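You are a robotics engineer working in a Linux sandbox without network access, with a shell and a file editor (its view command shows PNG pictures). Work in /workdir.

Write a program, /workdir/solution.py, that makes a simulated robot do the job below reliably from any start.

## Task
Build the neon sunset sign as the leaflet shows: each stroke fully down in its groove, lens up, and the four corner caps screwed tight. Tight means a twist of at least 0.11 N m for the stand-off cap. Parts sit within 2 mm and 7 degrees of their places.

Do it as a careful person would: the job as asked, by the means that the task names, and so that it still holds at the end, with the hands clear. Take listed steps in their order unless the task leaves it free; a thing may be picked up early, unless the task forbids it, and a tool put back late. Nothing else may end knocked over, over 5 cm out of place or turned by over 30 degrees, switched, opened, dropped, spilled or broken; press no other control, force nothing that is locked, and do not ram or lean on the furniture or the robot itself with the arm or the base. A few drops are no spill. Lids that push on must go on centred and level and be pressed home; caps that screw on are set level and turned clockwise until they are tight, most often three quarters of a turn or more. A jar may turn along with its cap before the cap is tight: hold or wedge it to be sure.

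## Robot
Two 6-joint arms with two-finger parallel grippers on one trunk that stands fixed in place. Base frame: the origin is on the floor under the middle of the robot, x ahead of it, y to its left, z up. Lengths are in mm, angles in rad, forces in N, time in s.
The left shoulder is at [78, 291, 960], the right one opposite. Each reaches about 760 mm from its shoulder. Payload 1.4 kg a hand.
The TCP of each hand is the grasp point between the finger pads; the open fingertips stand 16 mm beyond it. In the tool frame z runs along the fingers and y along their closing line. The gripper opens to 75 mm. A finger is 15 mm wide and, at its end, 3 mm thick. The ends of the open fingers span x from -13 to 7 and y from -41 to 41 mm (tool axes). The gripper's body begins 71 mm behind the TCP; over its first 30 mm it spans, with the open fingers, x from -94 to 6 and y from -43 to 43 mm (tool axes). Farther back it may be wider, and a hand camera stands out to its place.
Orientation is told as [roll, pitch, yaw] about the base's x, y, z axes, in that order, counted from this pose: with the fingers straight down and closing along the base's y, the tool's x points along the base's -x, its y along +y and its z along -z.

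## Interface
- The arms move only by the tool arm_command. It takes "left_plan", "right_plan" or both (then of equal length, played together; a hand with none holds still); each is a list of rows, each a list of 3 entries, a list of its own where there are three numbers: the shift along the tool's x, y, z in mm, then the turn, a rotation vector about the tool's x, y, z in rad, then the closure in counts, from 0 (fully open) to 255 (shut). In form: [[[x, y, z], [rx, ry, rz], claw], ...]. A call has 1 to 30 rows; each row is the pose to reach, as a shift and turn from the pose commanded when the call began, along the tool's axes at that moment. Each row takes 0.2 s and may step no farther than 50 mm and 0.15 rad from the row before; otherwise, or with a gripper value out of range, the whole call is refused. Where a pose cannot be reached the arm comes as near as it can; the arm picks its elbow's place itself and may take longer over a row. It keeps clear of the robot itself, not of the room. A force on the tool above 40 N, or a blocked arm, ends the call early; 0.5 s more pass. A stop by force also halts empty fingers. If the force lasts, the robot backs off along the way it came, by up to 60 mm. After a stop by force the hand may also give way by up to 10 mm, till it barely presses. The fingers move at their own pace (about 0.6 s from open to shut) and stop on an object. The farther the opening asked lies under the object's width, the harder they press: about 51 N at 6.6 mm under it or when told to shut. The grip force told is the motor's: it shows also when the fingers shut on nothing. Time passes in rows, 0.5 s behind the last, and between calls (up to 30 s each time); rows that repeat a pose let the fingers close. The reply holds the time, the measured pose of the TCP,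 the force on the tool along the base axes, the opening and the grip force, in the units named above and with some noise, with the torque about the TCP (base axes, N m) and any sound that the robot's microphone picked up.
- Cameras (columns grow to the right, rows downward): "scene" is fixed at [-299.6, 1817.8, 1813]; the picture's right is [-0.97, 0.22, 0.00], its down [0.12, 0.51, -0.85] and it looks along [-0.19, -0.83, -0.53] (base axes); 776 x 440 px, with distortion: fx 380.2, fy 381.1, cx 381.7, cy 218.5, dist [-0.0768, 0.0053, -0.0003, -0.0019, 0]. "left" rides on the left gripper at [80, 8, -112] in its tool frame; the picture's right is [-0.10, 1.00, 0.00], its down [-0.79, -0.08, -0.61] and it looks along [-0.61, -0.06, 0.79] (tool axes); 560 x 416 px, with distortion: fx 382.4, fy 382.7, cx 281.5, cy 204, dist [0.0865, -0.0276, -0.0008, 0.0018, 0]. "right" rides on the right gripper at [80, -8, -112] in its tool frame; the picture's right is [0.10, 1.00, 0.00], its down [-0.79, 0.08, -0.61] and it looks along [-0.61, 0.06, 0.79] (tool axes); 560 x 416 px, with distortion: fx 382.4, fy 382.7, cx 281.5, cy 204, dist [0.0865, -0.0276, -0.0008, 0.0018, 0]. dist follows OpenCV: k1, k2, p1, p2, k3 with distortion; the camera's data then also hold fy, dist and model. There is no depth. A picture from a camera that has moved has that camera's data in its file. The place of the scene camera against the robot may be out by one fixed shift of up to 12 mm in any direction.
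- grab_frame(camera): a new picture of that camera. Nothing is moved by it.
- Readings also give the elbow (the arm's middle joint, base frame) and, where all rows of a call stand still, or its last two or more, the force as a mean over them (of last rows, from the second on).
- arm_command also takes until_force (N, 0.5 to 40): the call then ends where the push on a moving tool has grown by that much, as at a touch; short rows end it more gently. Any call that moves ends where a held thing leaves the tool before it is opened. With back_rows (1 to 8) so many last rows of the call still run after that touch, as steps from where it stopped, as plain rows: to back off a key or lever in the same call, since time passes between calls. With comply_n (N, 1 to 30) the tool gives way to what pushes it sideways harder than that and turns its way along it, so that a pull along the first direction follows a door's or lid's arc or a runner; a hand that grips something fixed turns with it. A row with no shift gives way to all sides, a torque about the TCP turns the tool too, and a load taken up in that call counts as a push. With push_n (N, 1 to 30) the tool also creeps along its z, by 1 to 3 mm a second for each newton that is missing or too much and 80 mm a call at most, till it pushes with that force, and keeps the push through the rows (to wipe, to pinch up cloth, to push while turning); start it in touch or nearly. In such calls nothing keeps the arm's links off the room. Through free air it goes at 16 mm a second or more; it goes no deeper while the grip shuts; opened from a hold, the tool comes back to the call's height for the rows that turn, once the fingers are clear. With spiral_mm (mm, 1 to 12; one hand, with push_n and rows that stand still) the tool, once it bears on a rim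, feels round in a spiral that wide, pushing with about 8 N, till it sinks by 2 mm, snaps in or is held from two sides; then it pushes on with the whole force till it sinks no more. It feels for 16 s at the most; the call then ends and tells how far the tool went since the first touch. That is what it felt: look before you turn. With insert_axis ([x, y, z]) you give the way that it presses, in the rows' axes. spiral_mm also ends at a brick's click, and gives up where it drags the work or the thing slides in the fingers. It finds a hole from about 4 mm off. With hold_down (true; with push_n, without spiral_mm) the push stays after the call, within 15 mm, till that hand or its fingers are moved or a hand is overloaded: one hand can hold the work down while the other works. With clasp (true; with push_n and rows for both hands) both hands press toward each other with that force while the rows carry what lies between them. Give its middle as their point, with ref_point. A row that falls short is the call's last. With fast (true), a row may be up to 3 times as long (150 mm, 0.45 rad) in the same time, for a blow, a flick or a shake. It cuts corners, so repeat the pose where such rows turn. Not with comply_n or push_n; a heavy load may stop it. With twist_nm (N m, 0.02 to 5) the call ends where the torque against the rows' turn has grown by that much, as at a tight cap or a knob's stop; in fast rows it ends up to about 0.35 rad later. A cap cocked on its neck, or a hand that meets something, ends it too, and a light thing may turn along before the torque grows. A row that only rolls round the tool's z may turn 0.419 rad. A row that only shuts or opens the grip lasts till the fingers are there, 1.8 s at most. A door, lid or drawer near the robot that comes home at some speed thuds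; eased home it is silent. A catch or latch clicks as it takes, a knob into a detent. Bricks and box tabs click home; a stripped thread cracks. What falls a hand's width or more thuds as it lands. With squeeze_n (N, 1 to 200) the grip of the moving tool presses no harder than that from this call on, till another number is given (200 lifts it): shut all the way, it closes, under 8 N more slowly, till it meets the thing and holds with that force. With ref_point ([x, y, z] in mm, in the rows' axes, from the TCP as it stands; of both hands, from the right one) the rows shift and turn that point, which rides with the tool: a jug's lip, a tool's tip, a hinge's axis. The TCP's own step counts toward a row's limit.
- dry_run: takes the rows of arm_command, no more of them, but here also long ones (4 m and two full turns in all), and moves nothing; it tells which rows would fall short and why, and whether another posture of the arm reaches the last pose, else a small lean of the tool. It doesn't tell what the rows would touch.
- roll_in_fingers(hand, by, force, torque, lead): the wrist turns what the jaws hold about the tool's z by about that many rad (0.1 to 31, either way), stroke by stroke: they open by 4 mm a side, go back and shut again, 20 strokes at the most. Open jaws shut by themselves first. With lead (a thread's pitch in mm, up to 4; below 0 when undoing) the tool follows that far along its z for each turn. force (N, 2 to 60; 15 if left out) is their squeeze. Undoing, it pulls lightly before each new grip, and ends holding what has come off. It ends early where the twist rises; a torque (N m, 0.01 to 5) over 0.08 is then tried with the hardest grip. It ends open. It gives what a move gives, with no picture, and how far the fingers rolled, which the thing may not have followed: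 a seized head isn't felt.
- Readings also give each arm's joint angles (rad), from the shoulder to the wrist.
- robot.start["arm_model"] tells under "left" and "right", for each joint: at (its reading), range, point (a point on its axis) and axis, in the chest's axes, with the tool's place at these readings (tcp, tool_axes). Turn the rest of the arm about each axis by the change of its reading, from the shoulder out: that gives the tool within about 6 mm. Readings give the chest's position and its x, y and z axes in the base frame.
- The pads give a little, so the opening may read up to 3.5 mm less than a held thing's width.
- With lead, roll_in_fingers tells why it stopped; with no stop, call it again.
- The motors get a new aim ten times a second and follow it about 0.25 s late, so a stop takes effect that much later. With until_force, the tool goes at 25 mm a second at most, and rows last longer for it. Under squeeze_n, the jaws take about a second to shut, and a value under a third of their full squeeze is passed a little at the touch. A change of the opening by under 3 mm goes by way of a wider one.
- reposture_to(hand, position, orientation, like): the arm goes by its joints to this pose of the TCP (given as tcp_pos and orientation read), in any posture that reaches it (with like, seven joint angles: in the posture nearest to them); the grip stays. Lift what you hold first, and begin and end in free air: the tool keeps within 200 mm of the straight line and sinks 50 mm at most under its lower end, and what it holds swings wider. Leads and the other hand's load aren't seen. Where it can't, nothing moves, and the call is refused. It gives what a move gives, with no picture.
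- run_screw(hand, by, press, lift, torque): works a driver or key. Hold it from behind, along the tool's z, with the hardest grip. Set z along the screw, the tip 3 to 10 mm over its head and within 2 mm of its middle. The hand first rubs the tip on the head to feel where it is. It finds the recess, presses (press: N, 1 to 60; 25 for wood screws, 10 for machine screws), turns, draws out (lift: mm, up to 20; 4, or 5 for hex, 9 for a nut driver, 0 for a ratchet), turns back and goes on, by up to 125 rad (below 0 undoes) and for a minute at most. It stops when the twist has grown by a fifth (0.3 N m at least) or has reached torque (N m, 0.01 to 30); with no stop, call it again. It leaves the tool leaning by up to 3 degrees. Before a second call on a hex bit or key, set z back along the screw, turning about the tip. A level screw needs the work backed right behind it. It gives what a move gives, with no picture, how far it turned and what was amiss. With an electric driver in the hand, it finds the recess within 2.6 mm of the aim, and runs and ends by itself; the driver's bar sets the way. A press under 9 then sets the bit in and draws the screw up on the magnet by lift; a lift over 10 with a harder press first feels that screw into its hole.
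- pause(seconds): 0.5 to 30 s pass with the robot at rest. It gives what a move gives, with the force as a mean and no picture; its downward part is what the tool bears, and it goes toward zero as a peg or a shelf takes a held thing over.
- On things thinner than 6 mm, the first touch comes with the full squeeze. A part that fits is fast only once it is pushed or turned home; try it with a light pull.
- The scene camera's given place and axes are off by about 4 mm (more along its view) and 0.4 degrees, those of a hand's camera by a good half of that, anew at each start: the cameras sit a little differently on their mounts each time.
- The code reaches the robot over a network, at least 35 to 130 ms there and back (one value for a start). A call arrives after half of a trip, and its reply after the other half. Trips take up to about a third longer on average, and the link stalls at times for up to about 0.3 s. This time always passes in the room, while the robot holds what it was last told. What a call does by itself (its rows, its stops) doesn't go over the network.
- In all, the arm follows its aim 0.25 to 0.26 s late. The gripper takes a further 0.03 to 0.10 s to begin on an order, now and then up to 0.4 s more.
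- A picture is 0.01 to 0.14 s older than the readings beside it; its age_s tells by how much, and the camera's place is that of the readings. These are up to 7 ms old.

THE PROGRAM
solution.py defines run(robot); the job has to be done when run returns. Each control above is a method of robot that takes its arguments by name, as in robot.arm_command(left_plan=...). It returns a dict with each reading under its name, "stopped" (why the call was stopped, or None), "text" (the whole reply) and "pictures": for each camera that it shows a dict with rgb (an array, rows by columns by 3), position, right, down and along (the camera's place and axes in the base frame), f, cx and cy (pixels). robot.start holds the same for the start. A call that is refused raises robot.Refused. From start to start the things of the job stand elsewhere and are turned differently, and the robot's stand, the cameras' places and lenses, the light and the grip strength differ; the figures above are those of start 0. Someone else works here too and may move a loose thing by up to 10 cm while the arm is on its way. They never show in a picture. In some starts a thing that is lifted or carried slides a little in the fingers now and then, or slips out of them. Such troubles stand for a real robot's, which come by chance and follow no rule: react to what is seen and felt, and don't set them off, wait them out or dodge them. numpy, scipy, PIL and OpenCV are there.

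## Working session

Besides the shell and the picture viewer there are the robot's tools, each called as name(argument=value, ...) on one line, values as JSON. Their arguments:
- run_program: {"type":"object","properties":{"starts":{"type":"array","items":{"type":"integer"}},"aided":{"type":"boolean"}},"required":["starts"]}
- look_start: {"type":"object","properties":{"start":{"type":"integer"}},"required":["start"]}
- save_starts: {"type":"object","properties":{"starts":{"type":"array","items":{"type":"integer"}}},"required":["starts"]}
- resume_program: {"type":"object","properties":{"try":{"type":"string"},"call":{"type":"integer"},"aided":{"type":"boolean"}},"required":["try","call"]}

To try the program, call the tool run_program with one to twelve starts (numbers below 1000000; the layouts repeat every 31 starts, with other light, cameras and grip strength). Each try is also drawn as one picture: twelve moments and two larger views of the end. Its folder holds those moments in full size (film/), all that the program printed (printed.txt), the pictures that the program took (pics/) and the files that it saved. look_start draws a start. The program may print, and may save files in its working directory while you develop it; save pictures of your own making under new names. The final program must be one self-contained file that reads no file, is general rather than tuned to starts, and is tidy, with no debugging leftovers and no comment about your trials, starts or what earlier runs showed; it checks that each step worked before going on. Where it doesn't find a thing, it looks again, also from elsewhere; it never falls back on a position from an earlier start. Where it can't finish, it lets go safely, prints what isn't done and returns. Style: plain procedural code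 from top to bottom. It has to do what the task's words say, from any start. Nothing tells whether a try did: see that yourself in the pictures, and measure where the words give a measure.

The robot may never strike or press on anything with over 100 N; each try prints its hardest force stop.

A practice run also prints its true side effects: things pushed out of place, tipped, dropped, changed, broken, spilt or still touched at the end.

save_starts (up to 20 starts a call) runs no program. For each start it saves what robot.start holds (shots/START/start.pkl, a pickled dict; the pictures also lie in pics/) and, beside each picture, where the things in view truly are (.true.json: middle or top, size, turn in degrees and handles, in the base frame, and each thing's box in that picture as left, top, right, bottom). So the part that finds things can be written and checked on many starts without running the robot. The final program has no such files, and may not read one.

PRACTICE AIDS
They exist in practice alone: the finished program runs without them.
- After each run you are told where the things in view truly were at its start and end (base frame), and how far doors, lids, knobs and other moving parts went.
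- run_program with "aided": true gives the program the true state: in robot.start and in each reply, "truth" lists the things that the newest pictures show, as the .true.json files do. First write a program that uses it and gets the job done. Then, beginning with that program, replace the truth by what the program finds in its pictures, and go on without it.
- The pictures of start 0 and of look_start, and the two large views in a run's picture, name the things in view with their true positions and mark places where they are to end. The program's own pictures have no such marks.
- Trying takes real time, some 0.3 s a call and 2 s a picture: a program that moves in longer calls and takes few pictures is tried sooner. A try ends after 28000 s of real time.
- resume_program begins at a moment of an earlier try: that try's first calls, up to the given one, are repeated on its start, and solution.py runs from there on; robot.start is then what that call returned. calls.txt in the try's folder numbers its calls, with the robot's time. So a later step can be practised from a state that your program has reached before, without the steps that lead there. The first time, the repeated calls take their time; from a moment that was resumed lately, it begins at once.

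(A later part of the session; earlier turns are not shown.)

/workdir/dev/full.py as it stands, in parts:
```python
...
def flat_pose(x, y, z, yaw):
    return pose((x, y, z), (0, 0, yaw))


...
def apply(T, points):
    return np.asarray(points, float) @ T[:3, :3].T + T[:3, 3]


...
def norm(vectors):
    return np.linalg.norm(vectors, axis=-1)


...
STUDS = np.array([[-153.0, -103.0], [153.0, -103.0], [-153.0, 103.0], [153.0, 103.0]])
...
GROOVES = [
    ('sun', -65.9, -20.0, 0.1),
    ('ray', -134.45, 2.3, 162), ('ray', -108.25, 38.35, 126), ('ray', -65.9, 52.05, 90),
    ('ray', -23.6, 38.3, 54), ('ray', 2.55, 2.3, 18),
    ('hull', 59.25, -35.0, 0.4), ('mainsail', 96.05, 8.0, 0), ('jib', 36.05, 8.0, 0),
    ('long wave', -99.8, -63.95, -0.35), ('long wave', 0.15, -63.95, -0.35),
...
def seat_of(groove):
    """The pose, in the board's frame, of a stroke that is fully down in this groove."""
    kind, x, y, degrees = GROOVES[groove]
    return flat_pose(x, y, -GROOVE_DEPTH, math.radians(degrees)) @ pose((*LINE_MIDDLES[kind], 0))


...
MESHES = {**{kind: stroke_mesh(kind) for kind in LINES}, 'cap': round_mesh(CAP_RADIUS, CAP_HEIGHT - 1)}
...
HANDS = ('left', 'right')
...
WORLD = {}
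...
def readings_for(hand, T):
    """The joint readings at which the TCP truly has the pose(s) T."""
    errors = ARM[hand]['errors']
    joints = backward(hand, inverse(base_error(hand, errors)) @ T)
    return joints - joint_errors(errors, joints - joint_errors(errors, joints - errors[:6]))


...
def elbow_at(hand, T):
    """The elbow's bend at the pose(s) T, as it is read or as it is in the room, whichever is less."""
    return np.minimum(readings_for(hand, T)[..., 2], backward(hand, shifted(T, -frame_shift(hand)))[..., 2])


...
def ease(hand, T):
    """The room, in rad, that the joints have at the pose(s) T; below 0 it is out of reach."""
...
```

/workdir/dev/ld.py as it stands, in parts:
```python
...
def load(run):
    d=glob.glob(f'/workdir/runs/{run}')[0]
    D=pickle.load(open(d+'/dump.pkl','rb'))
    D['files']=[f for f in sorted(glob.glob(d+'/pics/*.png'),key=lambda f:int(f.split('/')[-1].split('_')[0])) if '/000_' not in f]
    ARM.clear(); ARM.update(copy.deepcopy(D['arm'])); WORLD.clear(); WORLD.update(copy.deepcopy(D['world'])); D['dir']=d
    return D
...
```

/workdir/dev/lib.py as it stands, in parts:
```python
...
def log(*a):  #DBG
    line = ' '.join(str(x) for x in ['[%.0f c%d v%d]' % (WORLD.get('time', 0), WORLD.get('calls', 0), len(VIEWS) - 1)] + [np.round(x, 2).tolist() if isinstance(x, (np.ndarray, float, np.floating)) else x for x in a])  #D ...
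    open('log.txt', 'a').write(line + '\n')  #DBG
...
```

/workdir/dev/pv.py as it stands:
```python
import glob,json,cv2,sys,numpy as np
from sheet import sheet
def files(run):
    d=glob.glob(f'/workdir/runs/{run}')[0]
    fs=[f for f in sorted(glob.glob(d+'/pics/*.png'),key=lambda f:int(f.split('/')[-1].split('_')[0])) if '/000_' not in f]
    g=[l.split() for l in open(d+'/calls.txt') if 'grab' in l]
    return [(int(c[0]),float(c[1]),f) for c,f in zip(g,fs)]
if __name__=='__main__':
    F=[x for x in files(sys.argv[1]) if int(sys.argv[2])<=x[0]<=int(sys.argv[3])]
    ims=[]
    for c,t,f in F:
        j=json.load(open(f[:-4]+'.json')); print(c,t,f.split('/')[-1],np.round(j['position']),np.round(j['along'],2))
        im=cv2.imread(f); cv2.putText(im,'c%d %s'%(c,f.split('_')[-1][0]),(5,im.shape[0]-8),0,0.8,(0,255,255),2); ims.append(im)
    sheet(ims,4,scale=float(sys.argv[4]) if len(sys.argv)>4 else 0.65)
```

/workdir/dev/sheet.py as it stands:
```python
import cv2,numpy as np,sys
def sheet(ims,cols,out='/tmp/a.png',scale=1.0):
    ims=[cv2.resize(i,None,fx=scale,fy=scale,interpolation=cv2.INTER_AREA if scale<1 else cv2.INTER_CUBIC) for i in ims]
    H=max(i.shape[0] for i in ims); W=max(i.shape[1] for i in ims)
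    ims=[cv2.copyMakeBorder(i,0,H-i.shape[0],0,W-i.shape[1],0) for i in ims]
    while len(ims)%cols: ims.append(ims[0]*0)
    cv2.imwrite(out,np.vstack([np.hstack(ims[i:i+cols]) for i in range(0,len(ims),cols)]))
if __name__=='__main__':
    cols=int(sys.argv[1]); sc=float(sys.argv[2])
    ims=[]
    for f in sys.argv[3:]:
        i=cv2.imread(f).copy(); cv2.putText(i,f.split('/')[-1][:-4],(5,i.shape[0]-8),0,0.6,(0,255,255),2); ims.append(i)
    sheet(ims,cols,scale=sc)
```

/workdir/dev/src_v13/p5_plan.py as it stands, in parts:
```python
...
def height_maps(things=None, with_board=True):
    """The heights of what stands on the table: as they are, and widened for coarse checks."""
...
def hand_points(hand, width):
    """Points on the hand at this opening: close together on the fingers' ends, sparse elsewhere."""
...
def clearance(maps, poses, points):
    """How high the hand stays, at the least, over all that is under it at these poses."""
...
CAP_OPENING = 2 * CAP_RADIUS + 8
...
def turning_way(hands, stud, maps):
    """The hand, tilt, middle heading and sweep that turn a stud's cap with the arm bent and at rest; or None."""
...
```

View /tmp/a.png

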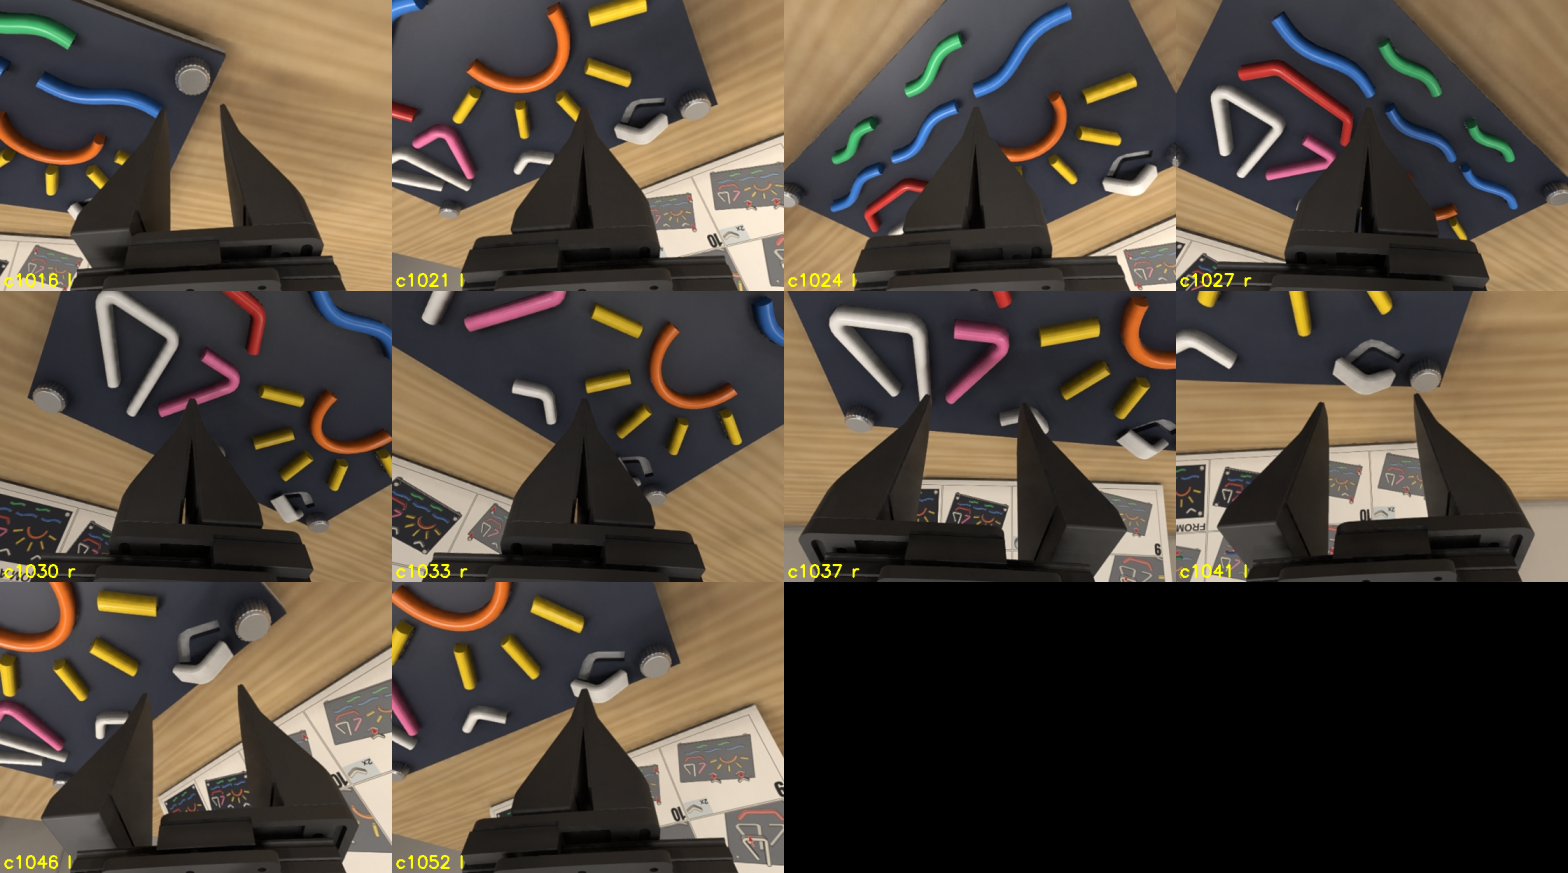

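```bash
cd /workdir/dev; python pv.py 039_start111 455 585 0.55 | cut -c1-70
```

```text
460 824.8 511_right.png [ 561. -391.  865.] [ 0.28  0.87 -0.4 ]
464 829.2 515_right.png [ 569. -387.  840.] [ 0.27  0.88 -0.4 ]
469 834.7 520_right.png [ 567. -386.  818.] [ 0.27  0.88 -0.39]
473 844.7 524_right.png [444.  11. 884.] [ 0.49 -0.69 -0.53]
486 869.7 538_right.png [395. -46. 938.] [ 0.79 -0.13 -0.6 ]
490 879.8 542_left.png [364.  98. 945.] [ 0.6  -0.45 -0.66]
493 883.7 545_left.png [298.  66. 961.] [ 0.41 -0.47 -0.78]
496 891.2 548_right.png [ 278. -172.  963.] [ 0.54  0.28 -0.8 ]
499 895.0 551_right.png [ 370. -166.  964.] [ 0.57  0.21 -0.79]
502 900.2 554_right.png [393. -99. 966.] [ 0.54  0.29 -0.79]
506 906.8 559_right.png [ 283. -158.  933.] [ 0.78  0.02 -0.62]
508 908.3 561_right.png [ 348. -122.  936.] [ 0.79  0.01 -0.61]
511 912.3 564_right.png [ 319. -124. 1026.] [ 0.52  0.32 -0.79]
514 918.7 567_right.png [246.  62. 898.] [ 0.01  0.8  -0.6 ]
517 921.8 570_right.png [247.  62. 868.] [-0.01  0.8  -0.6 ]
525 931.1 578_right.png [245.  63. 855.] [-0.01  0.79 -0.61]
528 937.5 581_right.png [ 435. -238.  910.] [ 0.76  0.22 -0.62]
537 951.4 591_right.png [ 429. -242.  922.] [ 0.75  0.21 -0.63]
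540 955.0 594_right.png [ 415. -209.  934.] [ 0.78 -0.01 -0.62]
543 961.3 597_right.png [ 529. -314.  924.] [ 0.    0.72 -0.7 ]
546 966.6 600_right.png [ 321. -121. 1022.] [ 0.51  0.32 -0.8 ]
549 972.4 603_right.png [ 528. -312.  925.] [ 0.    0.71 -0.7 ]
552 977.8 606_right.png [ 320. -123. 1022.] [ 0.51  0.33 -0.8 ]
555 983.5 609_right.png [ 527. -313.  925.] [ 0.    0.71 -0.7 ]
570 1011.8 625_right.png [ 528. -316.  891.] [ 0.    0.71 -0.7 ]
584 1039.6 639_right.png [ 528. -314.  890.] [ 0.    0.71 -0.7 ]
```

View /tmp/a.png

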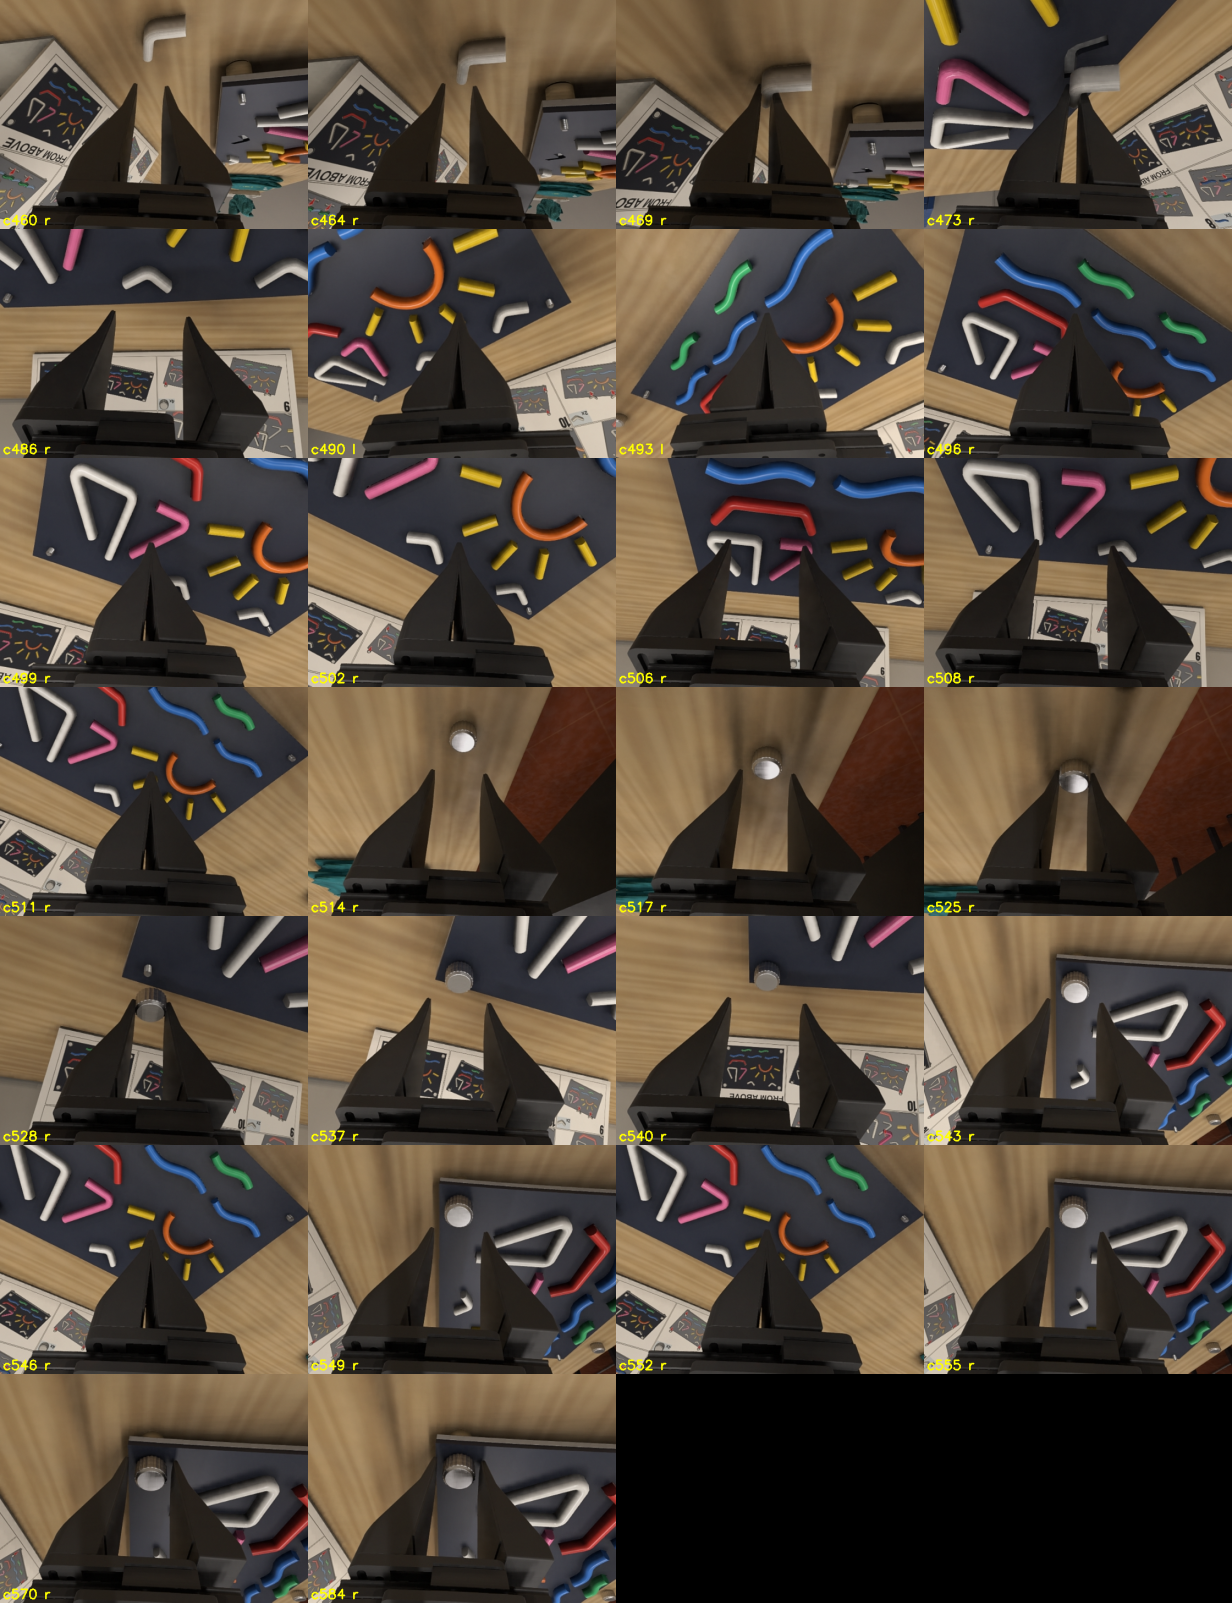

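```bash
cd /workdir/dev; python pv.py 039_start111 655 850 0.7 | cut -c1-70; cat src/p7_e_cap.py
```

```text
661 1168.3 718_left.png [468. 180. 893.] [ 0.47 -0.72 -0.51]
670 1182.2 728_left.png [463. 188. 908.] [ 0.46 -0.72 -0.52]
673 1187.4 731_left.png [420. 107. 913.] [ 0.78 -0.17 -0.6 ]
685 1204.5 743_left.png [410. 113. 885.] [ 0.74 -0.16 -0.65]
693 1217.5 751_left.png [418. 110. 879.] [ 0.78 -0.17 -0.6 ]
716 1250.5 775_left.png [422. 108. 882.] [ 0.77 -0.17 -0.62]
734 1280.4 793_left.png [426. 106. 880.] [ 0.78 -0.17 -0.6 ]
755 1312.7 815_left.png [429. 104. 878.] [ 0.78 -0.17 -0.6 ]
769 1335.7 829_left.png [434. 102. 881.] [ 0.78 -0.17 -0.6 ]
789 1367.5 849_left.png [434. 102. 881.] [ 0.78 -0.17 -0.6 ]
807 1394.7 868_left.png [438.  99. 880.] [ 0.78 -0.17 -0.6 ]
820 1416.4 881_left.png [439.  98. 881.] [ 0.78 -0.17 -0.6 ]
835 1436.0 896_left.png [439.  98. 883.] [ 0.78 -0.17 -0.6 ]
846 1451.8 908_left.png [ 325.   38. 1001.] [ 0.51 -0.56 -0.65]
847 1452.5 909_left.png [ 325.   38. 1001.] [ 0.51 -0.56 -0.65]
850 1458.2 912_left.png [488. 185. 941.] [ 0.36 -0.71 -0.6 ]


# ---------------------------------------------------------------- screwing a cap on

TIGHT_TWIST = 0.17
# Where a cap comes down on its stud, along the tool's heading and across it, and the sizes of a rub's steps.
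CAP_TAPS = [(0, 0, 0), (-2.5, 0, 0), (2.5, 0, 0), (0, 2.5, 0), (0, -2.5, 0)]
RUB = (0.4, 0.6, 0.8, 1, 1, 1, 1, 1, 1, 0.85, 0.7, 0.55, 0.4, 0.2, 0)


def press_on(hand, stud, heading):
    """Sets the held cap down on a stud and rubs it round there; True if the stud went into it."""
    held = ARM[hand]['held']

    def goal(place):
        return flat_pose(*stud_place(stud) + place, heading - heading_of(inverse(held['grip'])))

    def cap_place():
        return held_pose(hand)[:3, 3] - stud_place(stud)

    def step(place, force=(0, 0, 0)):
        return pushing(hand, goal(place) @ inverse(held['grip']), stud_place(stud) + place, force, lag)

    def sinks_at(spot):
        drive(hand, [step((*spot, STUD_HEIGHT + 3 - 4 * share), (0, 0, -2 * share ** 2)) for share in (0.3, 0.6, 0.85, 1)])
        log('  C tap', cap_place())  #DBG
        middle, top = spot, max(cap_place()[2], STUD_HEIGHT - 1)
        # A cap that bears on the stud drifts off as it is rubbed round; each rub makes up for the last one's drift.
        for force in (1.6, 2.2, 2.8):
            if cap_place()[2] < top - 2.2 or norm(cap_place()[:2]) > 9:
                break
            drive(hand, [step((*middle, top - 1), (force * size * math.cos(turn), force * size * math.sin(turn), -2))
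                         for size, turn in zip(RUB, np.arange(len(RUB)) * math.pi / 3)])
            log('  C rub', middle, cap_place())  #DBG
            middle = middle + np.clip(spot - cap_place()[:2], -5, 5)
        return cap_place()[2] < top - 2.2

    ahead = pose(turn=(0, 0, heading))
    for _ in range(2):
        view = hover(hand, lambda: goal(apply(ahead, (8, 0, STUD_HEIGHT + 13))))
        if not view:
            return False
        see_stud(view, stud)
        lag = lag_of(hand)
        for spot in apply(ahead, CAP_TAPS)[:, :2]:
            drive(hand, [step((*spot, STUD_HEIGHT + height)) for height in (10, 7, 5, 4, 3.3, 3)])
            log('  C near', spot, cap_place())  #DBG
            lag = lag_of(hand)
            if sinks_at(spot):
                x, y, _ = cap_place()
                drive(hand, [step((x, y, 3), (*force, -3)) for force in ((1.5, 0), (0, 1.5), (-1.5, 0), (0, -1.5), (0, 0))])
                log('  C final', cap_place())  #DBG
                if 1.0 < cap_place()[2] < STUD_HEIGHT - 2.8 and norm(cap_place()[:2]) < 6:
                    return holding(hand)
                break
            drive(hand, [step((*spot, STUD_HEIGHT + height)) for height in (0, 3, 7)])
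        log('NOT ON')  #DBG
        unload(hand)
    return False


def cap_pixels(view, stud):
    return silhouette(view, 'cap', pose(stud_place(stud) + [0, 0, 3]), 6)


def see_cap(view, stud, height):
    """Shifts the board's place so that a stud's cap is where it shows; False if it doesn't show."""
    T = pose(stud_place(stud) + [0, 0, height])
    for aside in ((0, 0, 0), (9, 0, 0), (-9, 0, 0), (0, 9, 0), (0, -9, 0)):
        fit = fit_thing(view, 'cap', shifted(T, aside), LYING_FLAT, (12, 8, 5, 3, 2))
        if fit and fit['share'] > 0.5:
            log('  cap', (fit['pose'] - T)[:3, 3], fit['share'], true_near(stud_place(stud)), true_board())  #DBG
            WORLD['board'] = shifted(WORLD['board'], (fit['pose'] - T)[:3, 3] * [1, 1, 0])
            return True
    return False


def tighten(stud, way):
    """Turns a cap until two strokes running have met the twist of a tight one: whether they did, and the angle."""
    hand, first, last = way['hand'], way['middle'] + way['sweep'] / 2, way['middle'] - way['sweep'] / 2
    log('TURNING', stud, hand, np.degrees([way['tilt'], way['sweep']]), way['cost'])  #DBG

    def hold(heading):
        return turning_hold(stud, heading, way['tilt'])

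    def heading():
        return way['middle'] + wrap(heading_of(tool(hand)) - way['middle'])

    def arc_to(end, step):
        return [hold(angle) for angle in np.linspace(heading(), end, math.ceil(abs(end - heading()) / step) + 2)[1:]]

    total, stops, misses, place = 0.0, 0, 0, stud_place(stud)
    view = hover(hand, lambda: raised(hold(first), 27), claw_for(CAP_OPENING + 4))
    while stops < 2 and total < 12 * math.pi and misses < 6:
        if view and not see_cap(view, stud, 4 - min(total / 5, 5)):
            see_board(view, stud_place(stud), cap_pixels(view, stud))
        anchor(hand)
        settle(hand, hold(first), 2.5, 2.2, 0.1, 3)
        set_grip(hand, 0, squeeze_n=35)
        start, gripped = heading(), ARM[hand]['width'] > 2 * CAP_RADIUS - 5
        ran = gripped and drive(hand, arc_to(last, 0.13), twist_nm=TIGHT_TWIST)
        angle, gripped = start - heading(), ARM[hand]['width'] > 2 * CAP_RADIUS - 5
        met, strayed = gripped and 'torque' in ARM[hand]['stop'], norm(miss_of(hand, hold(heading()))[0]) > 5
        log('TURN', ran, math.degrees(angle), math.degrees(total), miss_of(hand, hold(heading()))[0], ARM[hand]['width'], WORLD['reply'][hand + '_grasp_force'])  #DBG
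        total, stops = total + max(angle, 0.2), 0 if not met else stops + 1 if angle < 0.6 else 1
        set_grip(hand, CAP_OPENING)
        if not (met or ran and gripped):
            misses += 1
            rise(hand, 25)
            view = hover(hand, lambda: raised(hold(first), 27))
        elif stops < 2:
            drive(hand, arc_to(first, 0.28), fast=True)
            view = look(hand) if met or strayed or not view else None
    rise(hand, 38)
    if norm(stud_place(stud) - place) > 8:
        locate_board(hand)
    return stops == 2, total


def cap_height(hand, stud):
    """How high a cap's foot stands over the board; None if no cap is seen on the stud."""
    def views():
        yield look(hand)
        yield from close_views(hand, pose(stud_place(stud)), range(0, 360, 60))

    for _, view in zip(range(4), views()):
        seen = see_board(view, stud_place(stud), cap_pixels(view, stud))
        fit = fit_thing(view, 'cap', pose(stud_place(stud) + [0, 0, 2.5]),
                        np.diag(1 / np.square([0.03, 0.03, 10, 0.001, 0.001, 0.001])), (8, 5, 3, 2))
        log('  cap height', seen, fit and (round(fit['pose'][2, 3] - stud_place(stud)[2], 1), round(fit['share'], 2)), true_near(stud_place(stud)))  #DBG
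        if seen and fit and fit['share'] > 0.45:
            return fit['pose'][2, 3] - stud_place(stud)[2]
    return None


def build_cap(stud):
    """Fetches a cap, sets it on a stud and screws it down till it is tight."""
    def finish(hand, maps):
        return stud_costs(hand, stud, maps)

    for _ in range(7):
        hand = fetch('cap', finish)
        if hand is None:
            return
        way = turning_way([hand], stud, height_maps())
        if not (way and press_on(hand, stud, way['middle'])):
            if ARM[hand]['held']:
                give_back(hand, finish)
            continue
        let_go(hand, RELEASE_ROOM + 3)
        if cap_height(hand, stud) is None and any(take_in(view, 'cap') for view in views_of(stud_place(stud), 240)):
            continue
        total = 0.0
        for _ in range(3):
            way = turning_way(HANDS, stud, height_maps()) or way
            (tight, angle), height = tighten(stud, way), cap_height(way['hand'], stud)
            total += angle
            if tight and (total > 6 * math.pi or height is None or height < 1.6):
                print(f'Cap {stud + 1} is tight after {total / (2 * math.pi):.1f} turns.')
                WORLD['tight'].add(stud)
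                break
        WORLD['capped'].add(stud)
        return
```

View /tmp/a.png

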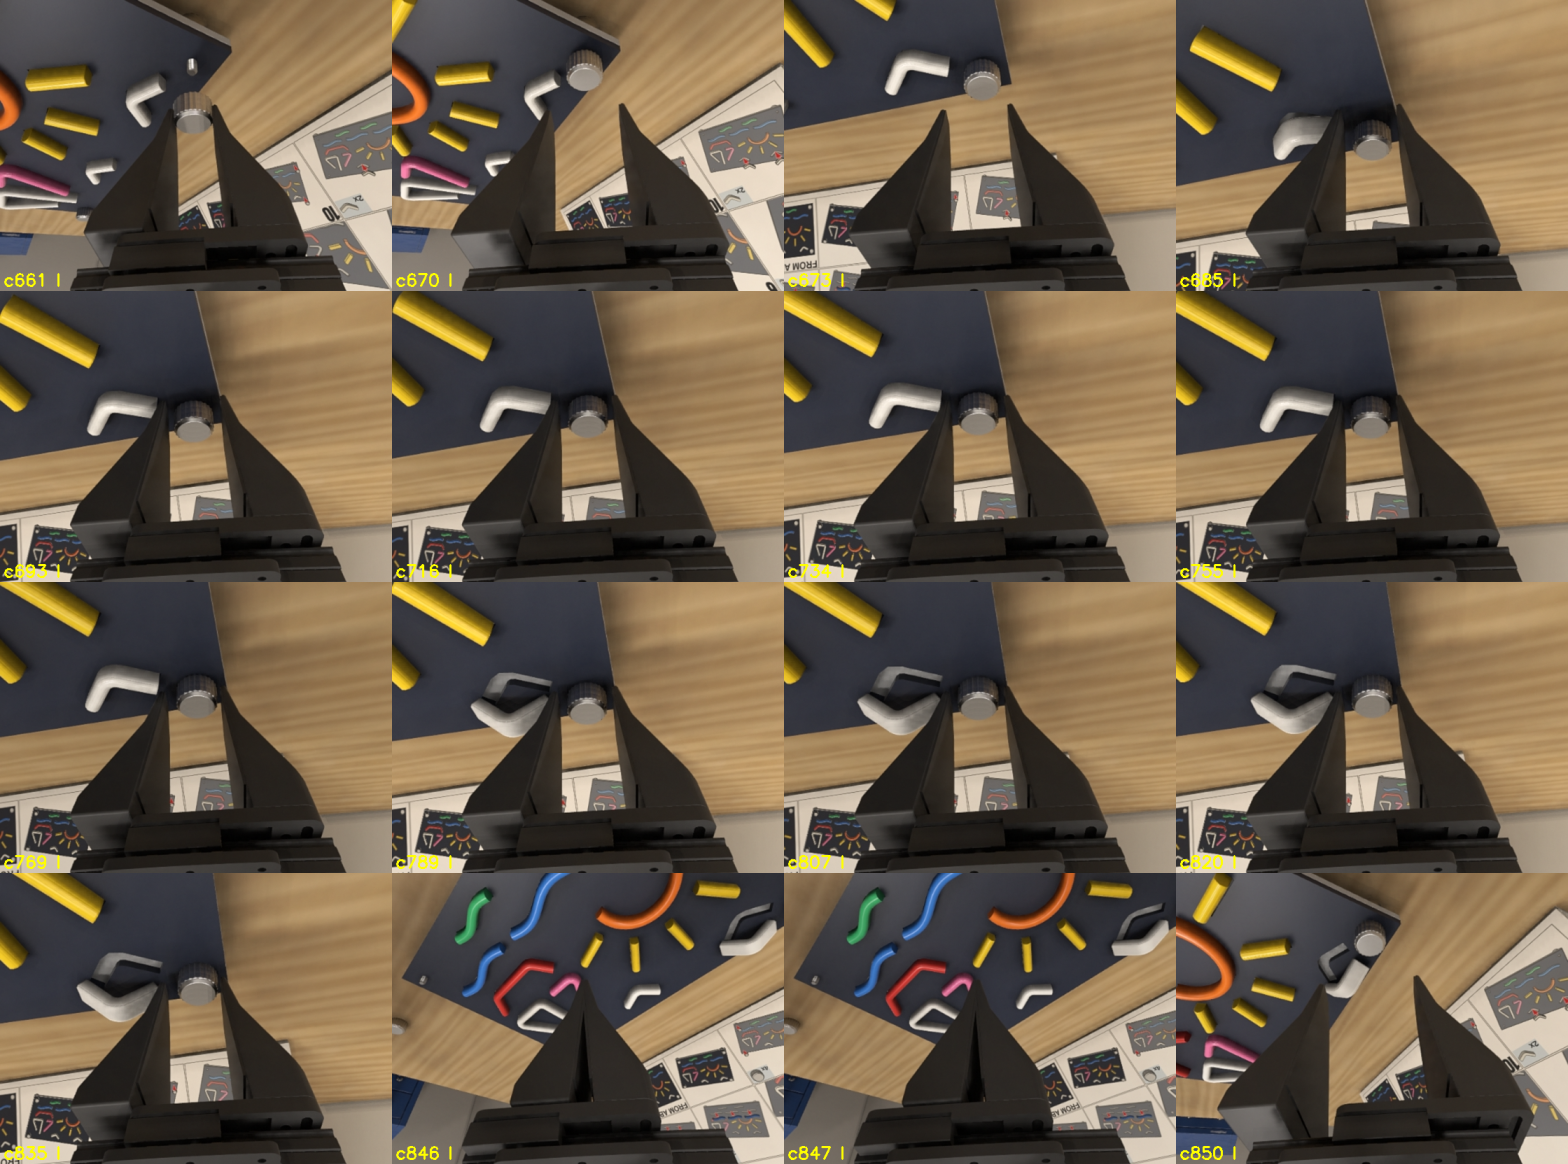

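```bash
cd /workdir/dev; sed -n '/^def turning_hold/,/^def stud_costs/p;/^def stud_costs/,/^def /p;/^def height_maps/,/^def /p;/^def clearance/,/^def /p;/^def pose_costs/,/^def /p;/^def draw_thing/,/^def /p' src/p5_plan.py; grep -n "CAP_OPENING =\|CAP_OPENING,\|^CAP_\|^STUD\|^TIP\|RELEASE_ROOM =\|PICK_ROOM =" src/*.py | head -20; cat > t32.py <<'E'
from ld import *
for s in range(4):
    p=np.r_[STUDS[s],0]
    d=sorted((round(float(norm((apply(seat_of(g),MESHES[GROOVES[g][0]])-p)[...,:2]).min()),1),g,GROOVES[g][0]) for g in range(16))
    print(s,STUDS[s],d[:3])
for run in sorted(glob.glob('/workdir/runs/036_*')):
    print(run[-3:],[l.split('TURNING')[1].strip() for l in open(run+'/log.txt') if 'TURNING' in l])
E
python t32.py
```

```text
def draw_thing(heights, kind, T):
    points = apply(T, MESHES[kind])
    corners, top = np.int32(np.rint(cells_of(points) * 16)), float(points[..., 2].max())
    for near, far in zip(corners, corners[1:]):
        cv2.fillConvexPoly(heights, cv2.convexHull(np.vstack([near, far])), top, shift=4)


def draw_board(heights):
def height_maps(things=None, with_board=True):
    """The heights of what stands on the table: as they are, and widened for coarse checks."""
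    heights = WORLD['fixtures'].copy()
    if with_board:
        draw_board(heights)
    for thing in WORLD['things'] if things is None else things:
        draw_thing(heights, thing['kind'], thing['pose'])
    return heights, cv2.dilate(heights, disc(8))


def box_points(low, high, spacing):
def clearance(maps, poses, points):
    """How high the hand stays, at the least, over all that is under it at these poses."""
    gaps = []
    for heights, cloud, margin in zip(maps, points, (0, 4)):
        places = cloud @ np.swapaxes(poses[..., :3, :3], -1, -2) + poses[..., None, :3, 3]
        cells = np.rint(cells_of(places)).astype(int)
        under = heights[np.clip(cells[..., 1], 0, MAP_SHAPE[0] - 1), np.clip(cells[..., 0], 0, MAP_SHAPE[1] - 1)]
        gaps.append((places[..., 2] - under).min(-1) - margin)
    return np.minimum(*gaps)


# ---------------------------------------------------------------- getting about

CARRY_Z, EDGE_ROOM = 816.0, 115.0
# An arm whose elbow is bent less than this is stretched, and sways by centimetres as it moves; from there on it is steady.
STRETCHED_ELBOW, STEADY_ELBOW = 0.85, 1.05


def within_reach(hand, T, elbow=STRAIGHTEST_ELBOW):
def pose_costs(hand, poses, openings, maps):
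    """The costs of having the hand at these poses with these openings; inf where it can't be."""
    costs = reach_costs(hand, poses)
    for opening in np.unique(openings):
        chosen = np.isfinite(costs) & (openings == opening)
        if chosen.any():
            fits = clearance(maps, poses[chosen], hand_points(hand, opening)) > 1
            roomy = clearance(maps, poses[chosen], hand_points(hand, opening + 6)) > 1
            costs[chosen] += np.where(fits, 0.6 * ~roomy, np.inf)
    return costs


def new_thing(kind, T, askew=False):
def turning_hold(stud, heading, tilt):
    return hold_at(stud_place(stud) + [0, 0, 0.8], heading, tilt)


def turning_way(hands, stud, maps):
    """The hand, tilt, middle heading and sweep that turn a stud's cap with the arm bent and at rest; or None."""
    ways = []
    for hand, tilt in product(hands, TILTS[TILTS >= 0]):
        yaws = math.atan2(*(stud_place(stud) - SHOULDER[hand])[1::-1]) + np.radians(np.arange(-120, 121, 4))
        poses = np.array([turning_hold(stud, yaw, tilt) for yaw in yaws])
        fine = (ease(hand, poses) > 0.04) & (clearance(maps, poses, hand_points(hand, CAP_OPENING)) > 1)
        joints, bends = readings_for(hand, poses), elbow_at(hand, poses)
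        for elbow, risk in ((1.0, 0), (0.85, 0.7), (0.72, 1.5), (0.5, 8)):
            edges = np.nonzero(np.diff(np.r_[0, fine & (bends > elbow), 0]))[0]
            for first, end in zip(edges[::2], edges[1::2]):
                spare = max(0, end - first - 37) // 2
                span = slice(first + spare, end - spare)
                sweep, stir = np.ptp(yaws[span]), np.abs(np.diff(joints[span, :3], axis=0)).sum()
                if sweep > 0.3:
                    ways.append({'hand': hand, 'tilt': tilt, 'middle': yaws[span].mean(), 'sweep': sweep,
                                 'cost': (4 + 6 * stir) / sweep + risk})
    return min(ways, key=lambda way: way['cost'], default=None)


def heading_of(T):
    """The heading that a tool with a level closing line leans along."""
    return np.arctan2(-T[..., 0, 1], T[..., 1, 1])


def stud_costs(hand, stud, maps):
def stud_costs(hand, stud, maps):
    """For each grasp, the cost of setting a cap onto a stud with it."""
    table, way = GRASPS['cap'], turning_way([hand], stud, maps)
    if way is None:
        return np.full(len(table['cost']), np.inf)
    caps = np.array([flat_pose(*stud_place(stud) + [0, 0, 5], way['middle'] - own) for own in heading_of(table['pose'])])
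    return pressing_costs(hand, caps @ table['pose'], table['width'] + RELEASE_ROOM, maps) + 1


# ---------------------------------------------------------------- plans

def free_places(kind, maps, avoid=None):
src/p1_geom.py:100:STUDS = np.array([[-153.0, -103.0], [153.0, -103.0], [-153.0, 103.0], [153.0, 103.0]])
src/p1_geom.py:101:STUD_RADIUS, STUD_HEIGHT = 3.0, 9.7
src/p1_geom.py:102:CAP_RADIUS, CAP_TOP_RADIUS, CAP_HEIGHT = 11.4, 9.5, 14.0
src/p1_geom.py:241:TIP = np.array([0.0, 0.0, 16.0])
src/p5_plan.py:248:PICK_ROOM, RELEASE_ROOM = 11.0, 6.0
src/p5_plan.py:408:CAP_OPENING = 2 * CAP_RADIUS + 8
src/p7_c_board.py:6:STUD_POINTS = np.c_[STUDS, np.zeros(4)]
src/p7_e_cap.py:7:CAP_TAPS = [(0, 0, 0), (-2.5, 0, 0), (2.5, 0, 0), (0, 2.5, 0), (0, -2.5, 0)]
0 [-153. -103.] [(37.3, 9, 'long wave'), (73.7, 12, 'short wave'), (95.6, 0, 'sun')]
1 [ 153. -103.] [(38.1, 11, 'long wave'), (71.8, 6, 'hull'), (74.2, 13, 'short wave')]
2 [-153.  103.] [(22.2, 14, 'gull'), (61.6, 2, 'ray'), (89.8, 3, 'ray')]
3 [153. 103.] [(47.2, 7, 'mainsail'), (82.5, 8, 'jib'), (114.7, 6, 'hull')]
124 ['3 right [8.0, 148.0] 2.11', '2 left [15.0, 96.0] 3.64', '1 right [8.0, 148.0] 2.03', '0 left [8.0, 144.0] 2.06']
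125 []
126 ['2 left [8.0, 108.0] 2.69', '3 right [8.0, 144.0] 2.08', '0 left [8.0, 148.0] 2.06', '1 right [8.0, 148.0] 2.06']
127 ['3 right [8.0, 148.0] 2.06', '2 left [8.0, 144.0] 2.89', '1 right [8.0, 148.0] 2.05', '0 left [8.0, 148.0] 2.02']
128 ['3 right [15.0, 144.0] 2.64', '2 left [15.0, 92.0] 4.38', '1 right [8.0, 148.0] 2.04', '0 left [8.0, 148.0] 2.0']
129 ['2 left [8.0, 108.0] 4.44', '3 right [8.0, 144.0] 2.06', '0 left [8.0, 144.0] 2.05', '1 right [8.0, 144.0] 2.13']
130 ['3 right [15.0, 144.0] 2.59', '2 left [15.0, 112.0] 3.09', '1 right [8.0, 148.0] 2.04', '0 left [8.0, 148.0] 2.0']
131 ['3 right [15.0, 112.0] 3.91', '2 left [8.0, 104.0] 2.86', '1 right [8.0, 148.0] 2.02', '0 left [8.0, 148.0] 2.01']
132 ['3 right [15.0, 104.0] 3.13', '2 left [15.0, 60.0] 5.51', '1 right [8.0, 144.0] 2.06', '0 left [8.0, 144.0] 2.05']
133 ['2 left [15.0, 76.0] 5.21', '3 right [15.0, 144.0] 2.64', '0 left [8.0, 148.0] 2.02', '1 right [8.0, 148.0] 2.01']
134 ['3 right [15.0, 144.0] 2.69', '2 left [8.0, 96.0] 3.0', '1 right [8.0, 148.0] 2.03', '0 left [8.0, 148.0] 2.04']
135 ['1 left [15.0, 144.0] 2.63', '0 right [15.0, 112.0] 3.79', '3 left [8.0, 148.0] 2.04', '2 right [8.0, 148.0] 2.0']
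```

```bash
cd /workdir/dev; python - <<'E'
from pv import files
import cv2,json,numpy as np
from sheet import sheet
F=files('039_start109')[34:62]
ims=[]
for c,t,f in F:
    im=cv2.imread(f)[:300]; cv2.putText(im,'c%d'%c,(5,290),0,0.9,(0,255,255),2); ims.append(im)
sheet(ims,6,scale=0.47)
E
```

```text
(no output)
```

View /tmp/a.png

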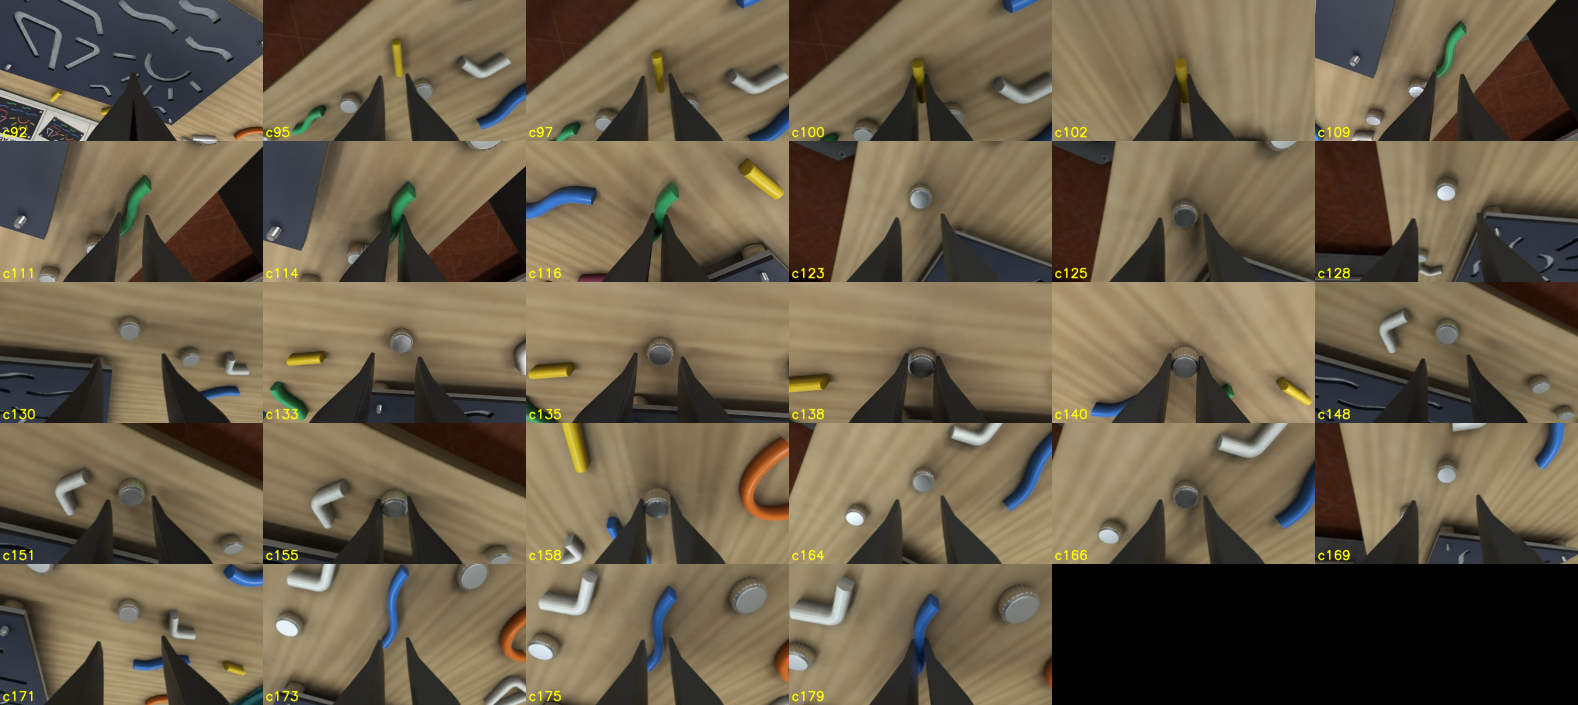

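```bash
cd /workdir/dev; python - <<'E'
def sub(f,a,b):
    s=open(f).read(); assert s.count(a)==1,(f,a,s.count(a)); open(f,'w').write(s.replace(a,b))
f='src/p5_plan.py'
sub(f,'''        fine = (ease(hand, poses) > 0.04) & (clearance(maps, poses, hand_points(hand, CAP_OPENING)) > 1)
        joints, bends = readings_for(hand, poses), elbow_at(hand, poses)
        for elbow, risk in ((1.0, 0), (0.85, 0.7), (0.72, 1.5), (0.5, 8)):
            edges = np.nonzero(np.diff(np.r_[0, fine & (bends > elbow), 0]))[0]
''','''        fine, rooms = ease(hand, poses) > 0.04, []
        # An open finger that brushes a stroke's end can flick it out of its groove.
        for wider, danger in ((0, 16), (4, 12), (8, 5), (12, 0)):
            fine = fine & (clearance(maps, poses, hand_points(hand, CAP_OPENING + wider)) > 1)
            rooms.append((fine, danger))
        joints, bends = readings_for(hand, poses), elbow_at(hand, poses)
        for (elbow, risk), (fine, danger) in product(((1.0, 0), (0.85, 0.7), (0.72, 1.5), (0.5, 8)), rooms):
            edges = np.nonzero(np.diff(np.r_[0, fine & (bends > elbow), 0]))[0]
''')
sub(f,"'cost': (4 + 6 * stir) / sweep + risk})","'cost': (4 + 6 * stir) / sweep + risk + danger, 'dbg': (risk, danger)})")
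E
./mk.sh; cat > t33.py <<'E'
from ld import *
import time
D=load('036_start124')
WORLD['filled']=set(range(16)); WORLD['capped']=set(); WORLD['things']=[]
B=[(407,-49,-87),(435,-48,-91),(424,47,-99),(404,-6,-89),(426,35,84),(479,57,-94),(405,-124,-87),(405,267,-102),(419,28,-98),(437,5,-94),(383,-117,91),(427,-59,-96),(498,-236,133),(427,-295,-90)]
for x,y,a in B:
    WORLD['board']=flat_pose(x,y,770,math.radians(a)); maps=height_maps(); t0=time.time()
    out=[]
    for s in range(4):
        w=turning_way(HANDS,s,maps)
        out.append(w and (w['hand'][0],round(math.degrees(w['tilt'])),round(math.degrees(w['middle'])),round(math.degrees(w['sweep'])),round(float(w['cost']),1),w['dbg']))
    print((x,y,a),'STUD2',out[2],'others',[o and (o[3],o[5]) for o in out[:2]+out[3:]],round(time.time()-t0,1))
E
python t33.py; sed -n '/^def draw_board/,/^def /p;/^def hand_points/,/^def /p' src/p5_plan.py; grep -n "^MAP_CELL\|^MAP_" src/p5_plan.py; sed -n '/^def hold_at/,/^def /p' src/*.py
```

```text
(407, -49, -87) STUD2 ('l', 8, 45, 80, 3.5, (0, 0)) others [(148, (0, 0)), (148, (0, 0)), (148, (0, 0))] 0.6
(435, -48, -91) STUD2 ('l', 15, 26, 56, 7.6, (1.5, 0)) others [(144, (0, 0)), (148, (0, 0)), (144, (0, 0))] 0.7
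(424, 47, -99) STUD2 ('l', 8, 42, 104, 4.5, (1.5, 0)) others [(144, (0, 0)), (148, (0, 0)), (148, (0, 0))] 0.7
(404, -6, -89) STUD2 ('l', 8, 47, 84, 3.3, (0, 0)) others [(144, (0, 0)), (148, (0, 0)), (148, (0, 0))] 0.7
(426, 35, 84) STUD2 ('r', 8, 54, 128, 2.3, (0, 0)) others [(148, (0, 0)), (136, (0, 0)), (144, (0, 0))] 0.7
(479, 57, -94) STUD2 ('l', 29, 22, 40, 9.9, (0, 0)) others [(144, (0, 0)), (148, (0, 0)), (96, (0, 0))] 0.7
(405, -124, -87) STUD2 ('r', 29, 45, 72, 6.0, (0, 0)) others [(148, (0, 0)), (148, (0, 0)), (148, (0, 0))] 0.7
(405, 267, -102) STUD2 ('l', 15, 47, 112, 3.1, (0, 0)) others [(144, (0, 0)), (144, (0, 0)), (144, (0, 0))] 0.7
(419, 28, -98) STUD2 ('l', 8, 42, 100, 4.6, (1.5, 0)) others [(144, (0, 0)), (148, (0, 0)), (148, (0, 0))] 0.7
(437, 5, -94) STUD2 ('l', 15, 37, 76, 6.6, (1.5, 0)) others [(144, (0, 0)), (148, (0, 0)), (144, (0, 0))] 0.7
(383, -117, 91) STUD2 ('r', 8, 57, 116, 2.5, (0, 0)) others [(148, (0, 0)), (144, (0, 0)), (148, (0, 0))] 0.7
(427, -59, -96) STUD2 ('r', 46, 38, 72, 8.0, (0, 0)) others [(144, (0, 0)), (148, (0, 0)), (148, (0, 0))] 0.7
(498, -236, 133) STUD2 ('r', 8, -76, 116, 2.6, (0, 0)) others [(72, (0, 0)), (148, (0, 0)), (148, (0, 0))] 0.7
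(427, -295, -90) STUD2 ('r', 8, 61, 124, 3.2, (0.7, 0)) others [(148, (0, 0)), (148, (0, 0)), (144, (0, 0))] 0.7
def draw_board(heights):
    board = WORLD['board']
    np.maximum(heights, BOARD_Z * board_footprint(board, 1), out=heights)
    for groove in WORLD['filled']:
        draw_thing(heights, GROOVES[groove][0], board @ seat_of(groove))
    for stud, place in enumerate(STUDS):
        radius, top = (CAP_RADIUS, CAP_HEIGHT + 4) if stud in WORLD['capped'] else (STUD_RADIUS, STUD_HEIGHT)
        cell = np.rint(cells_of(apply(board, [*place, 0]))).astype(int)
        cv2.circle(heights, cell.tolist(), round(radius / MAP_CELL), BOARD_Z + top, -1)


def things_but(*left_out):
def hand_points(hand, width):
    """Points on the hand at this opening: close together on the fingers' ends, sparse elsewhere."""
    def sections(levels, spacing):
        points = []
        for z in levels:
            front, back, thick = (np.interp(-z, -FINGER[:, 0], FINGER[:, k]) for k in (1, 2, 3))
            points += [(x, side * (width / 2 + y), z) for x in np.linspace(back, front, int((front - back) / spacing) + 2)
                       for y in (0, thick + 1) for side in (1, -1)]
        return np.array(points)

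    y = 8 * SIDE[hand]
    return sections((16, 12, 7, 1, -6), 5), np.vstack([
        sections((-25, -45, -65), 25), box_points((-94, -50, -105), (8, 50, -71), 25),
        box_points((-80, -36, -200), (-8, 36, -130), 36), box_points((75, y - 13, -134), (100, y + 13, -108), 13),
        [(30, y, -110), (55, y, -112)]])


def clearance(maps, poses, points):
4:MAP_ORIGIN, MAP_CELL, MAP_SHAPE = np.array([100.0, -800.0]), 2.0, (800, 450)
5:MAP_POINTS = np.dstack([*np.meshgrid(MAP_ORIGIN[0] + MAP_CELL * np.arange(MAP_SHAPE[1]),
def hold_at(place, yaw, tilt, past=0.0):
    """The TCP's pose for holding a thing whose foot is at this place; leaning fingers may reach past it."""
    tip = (past * math.sin(tilt), 0, GRIP_HEIGHT + 5.5 * abs(math.sin(tilt)))
    return tool_pose(apply(flat_pose(*place, yaw), tip), yaw, tilt)


def grasp_table(kind):
```

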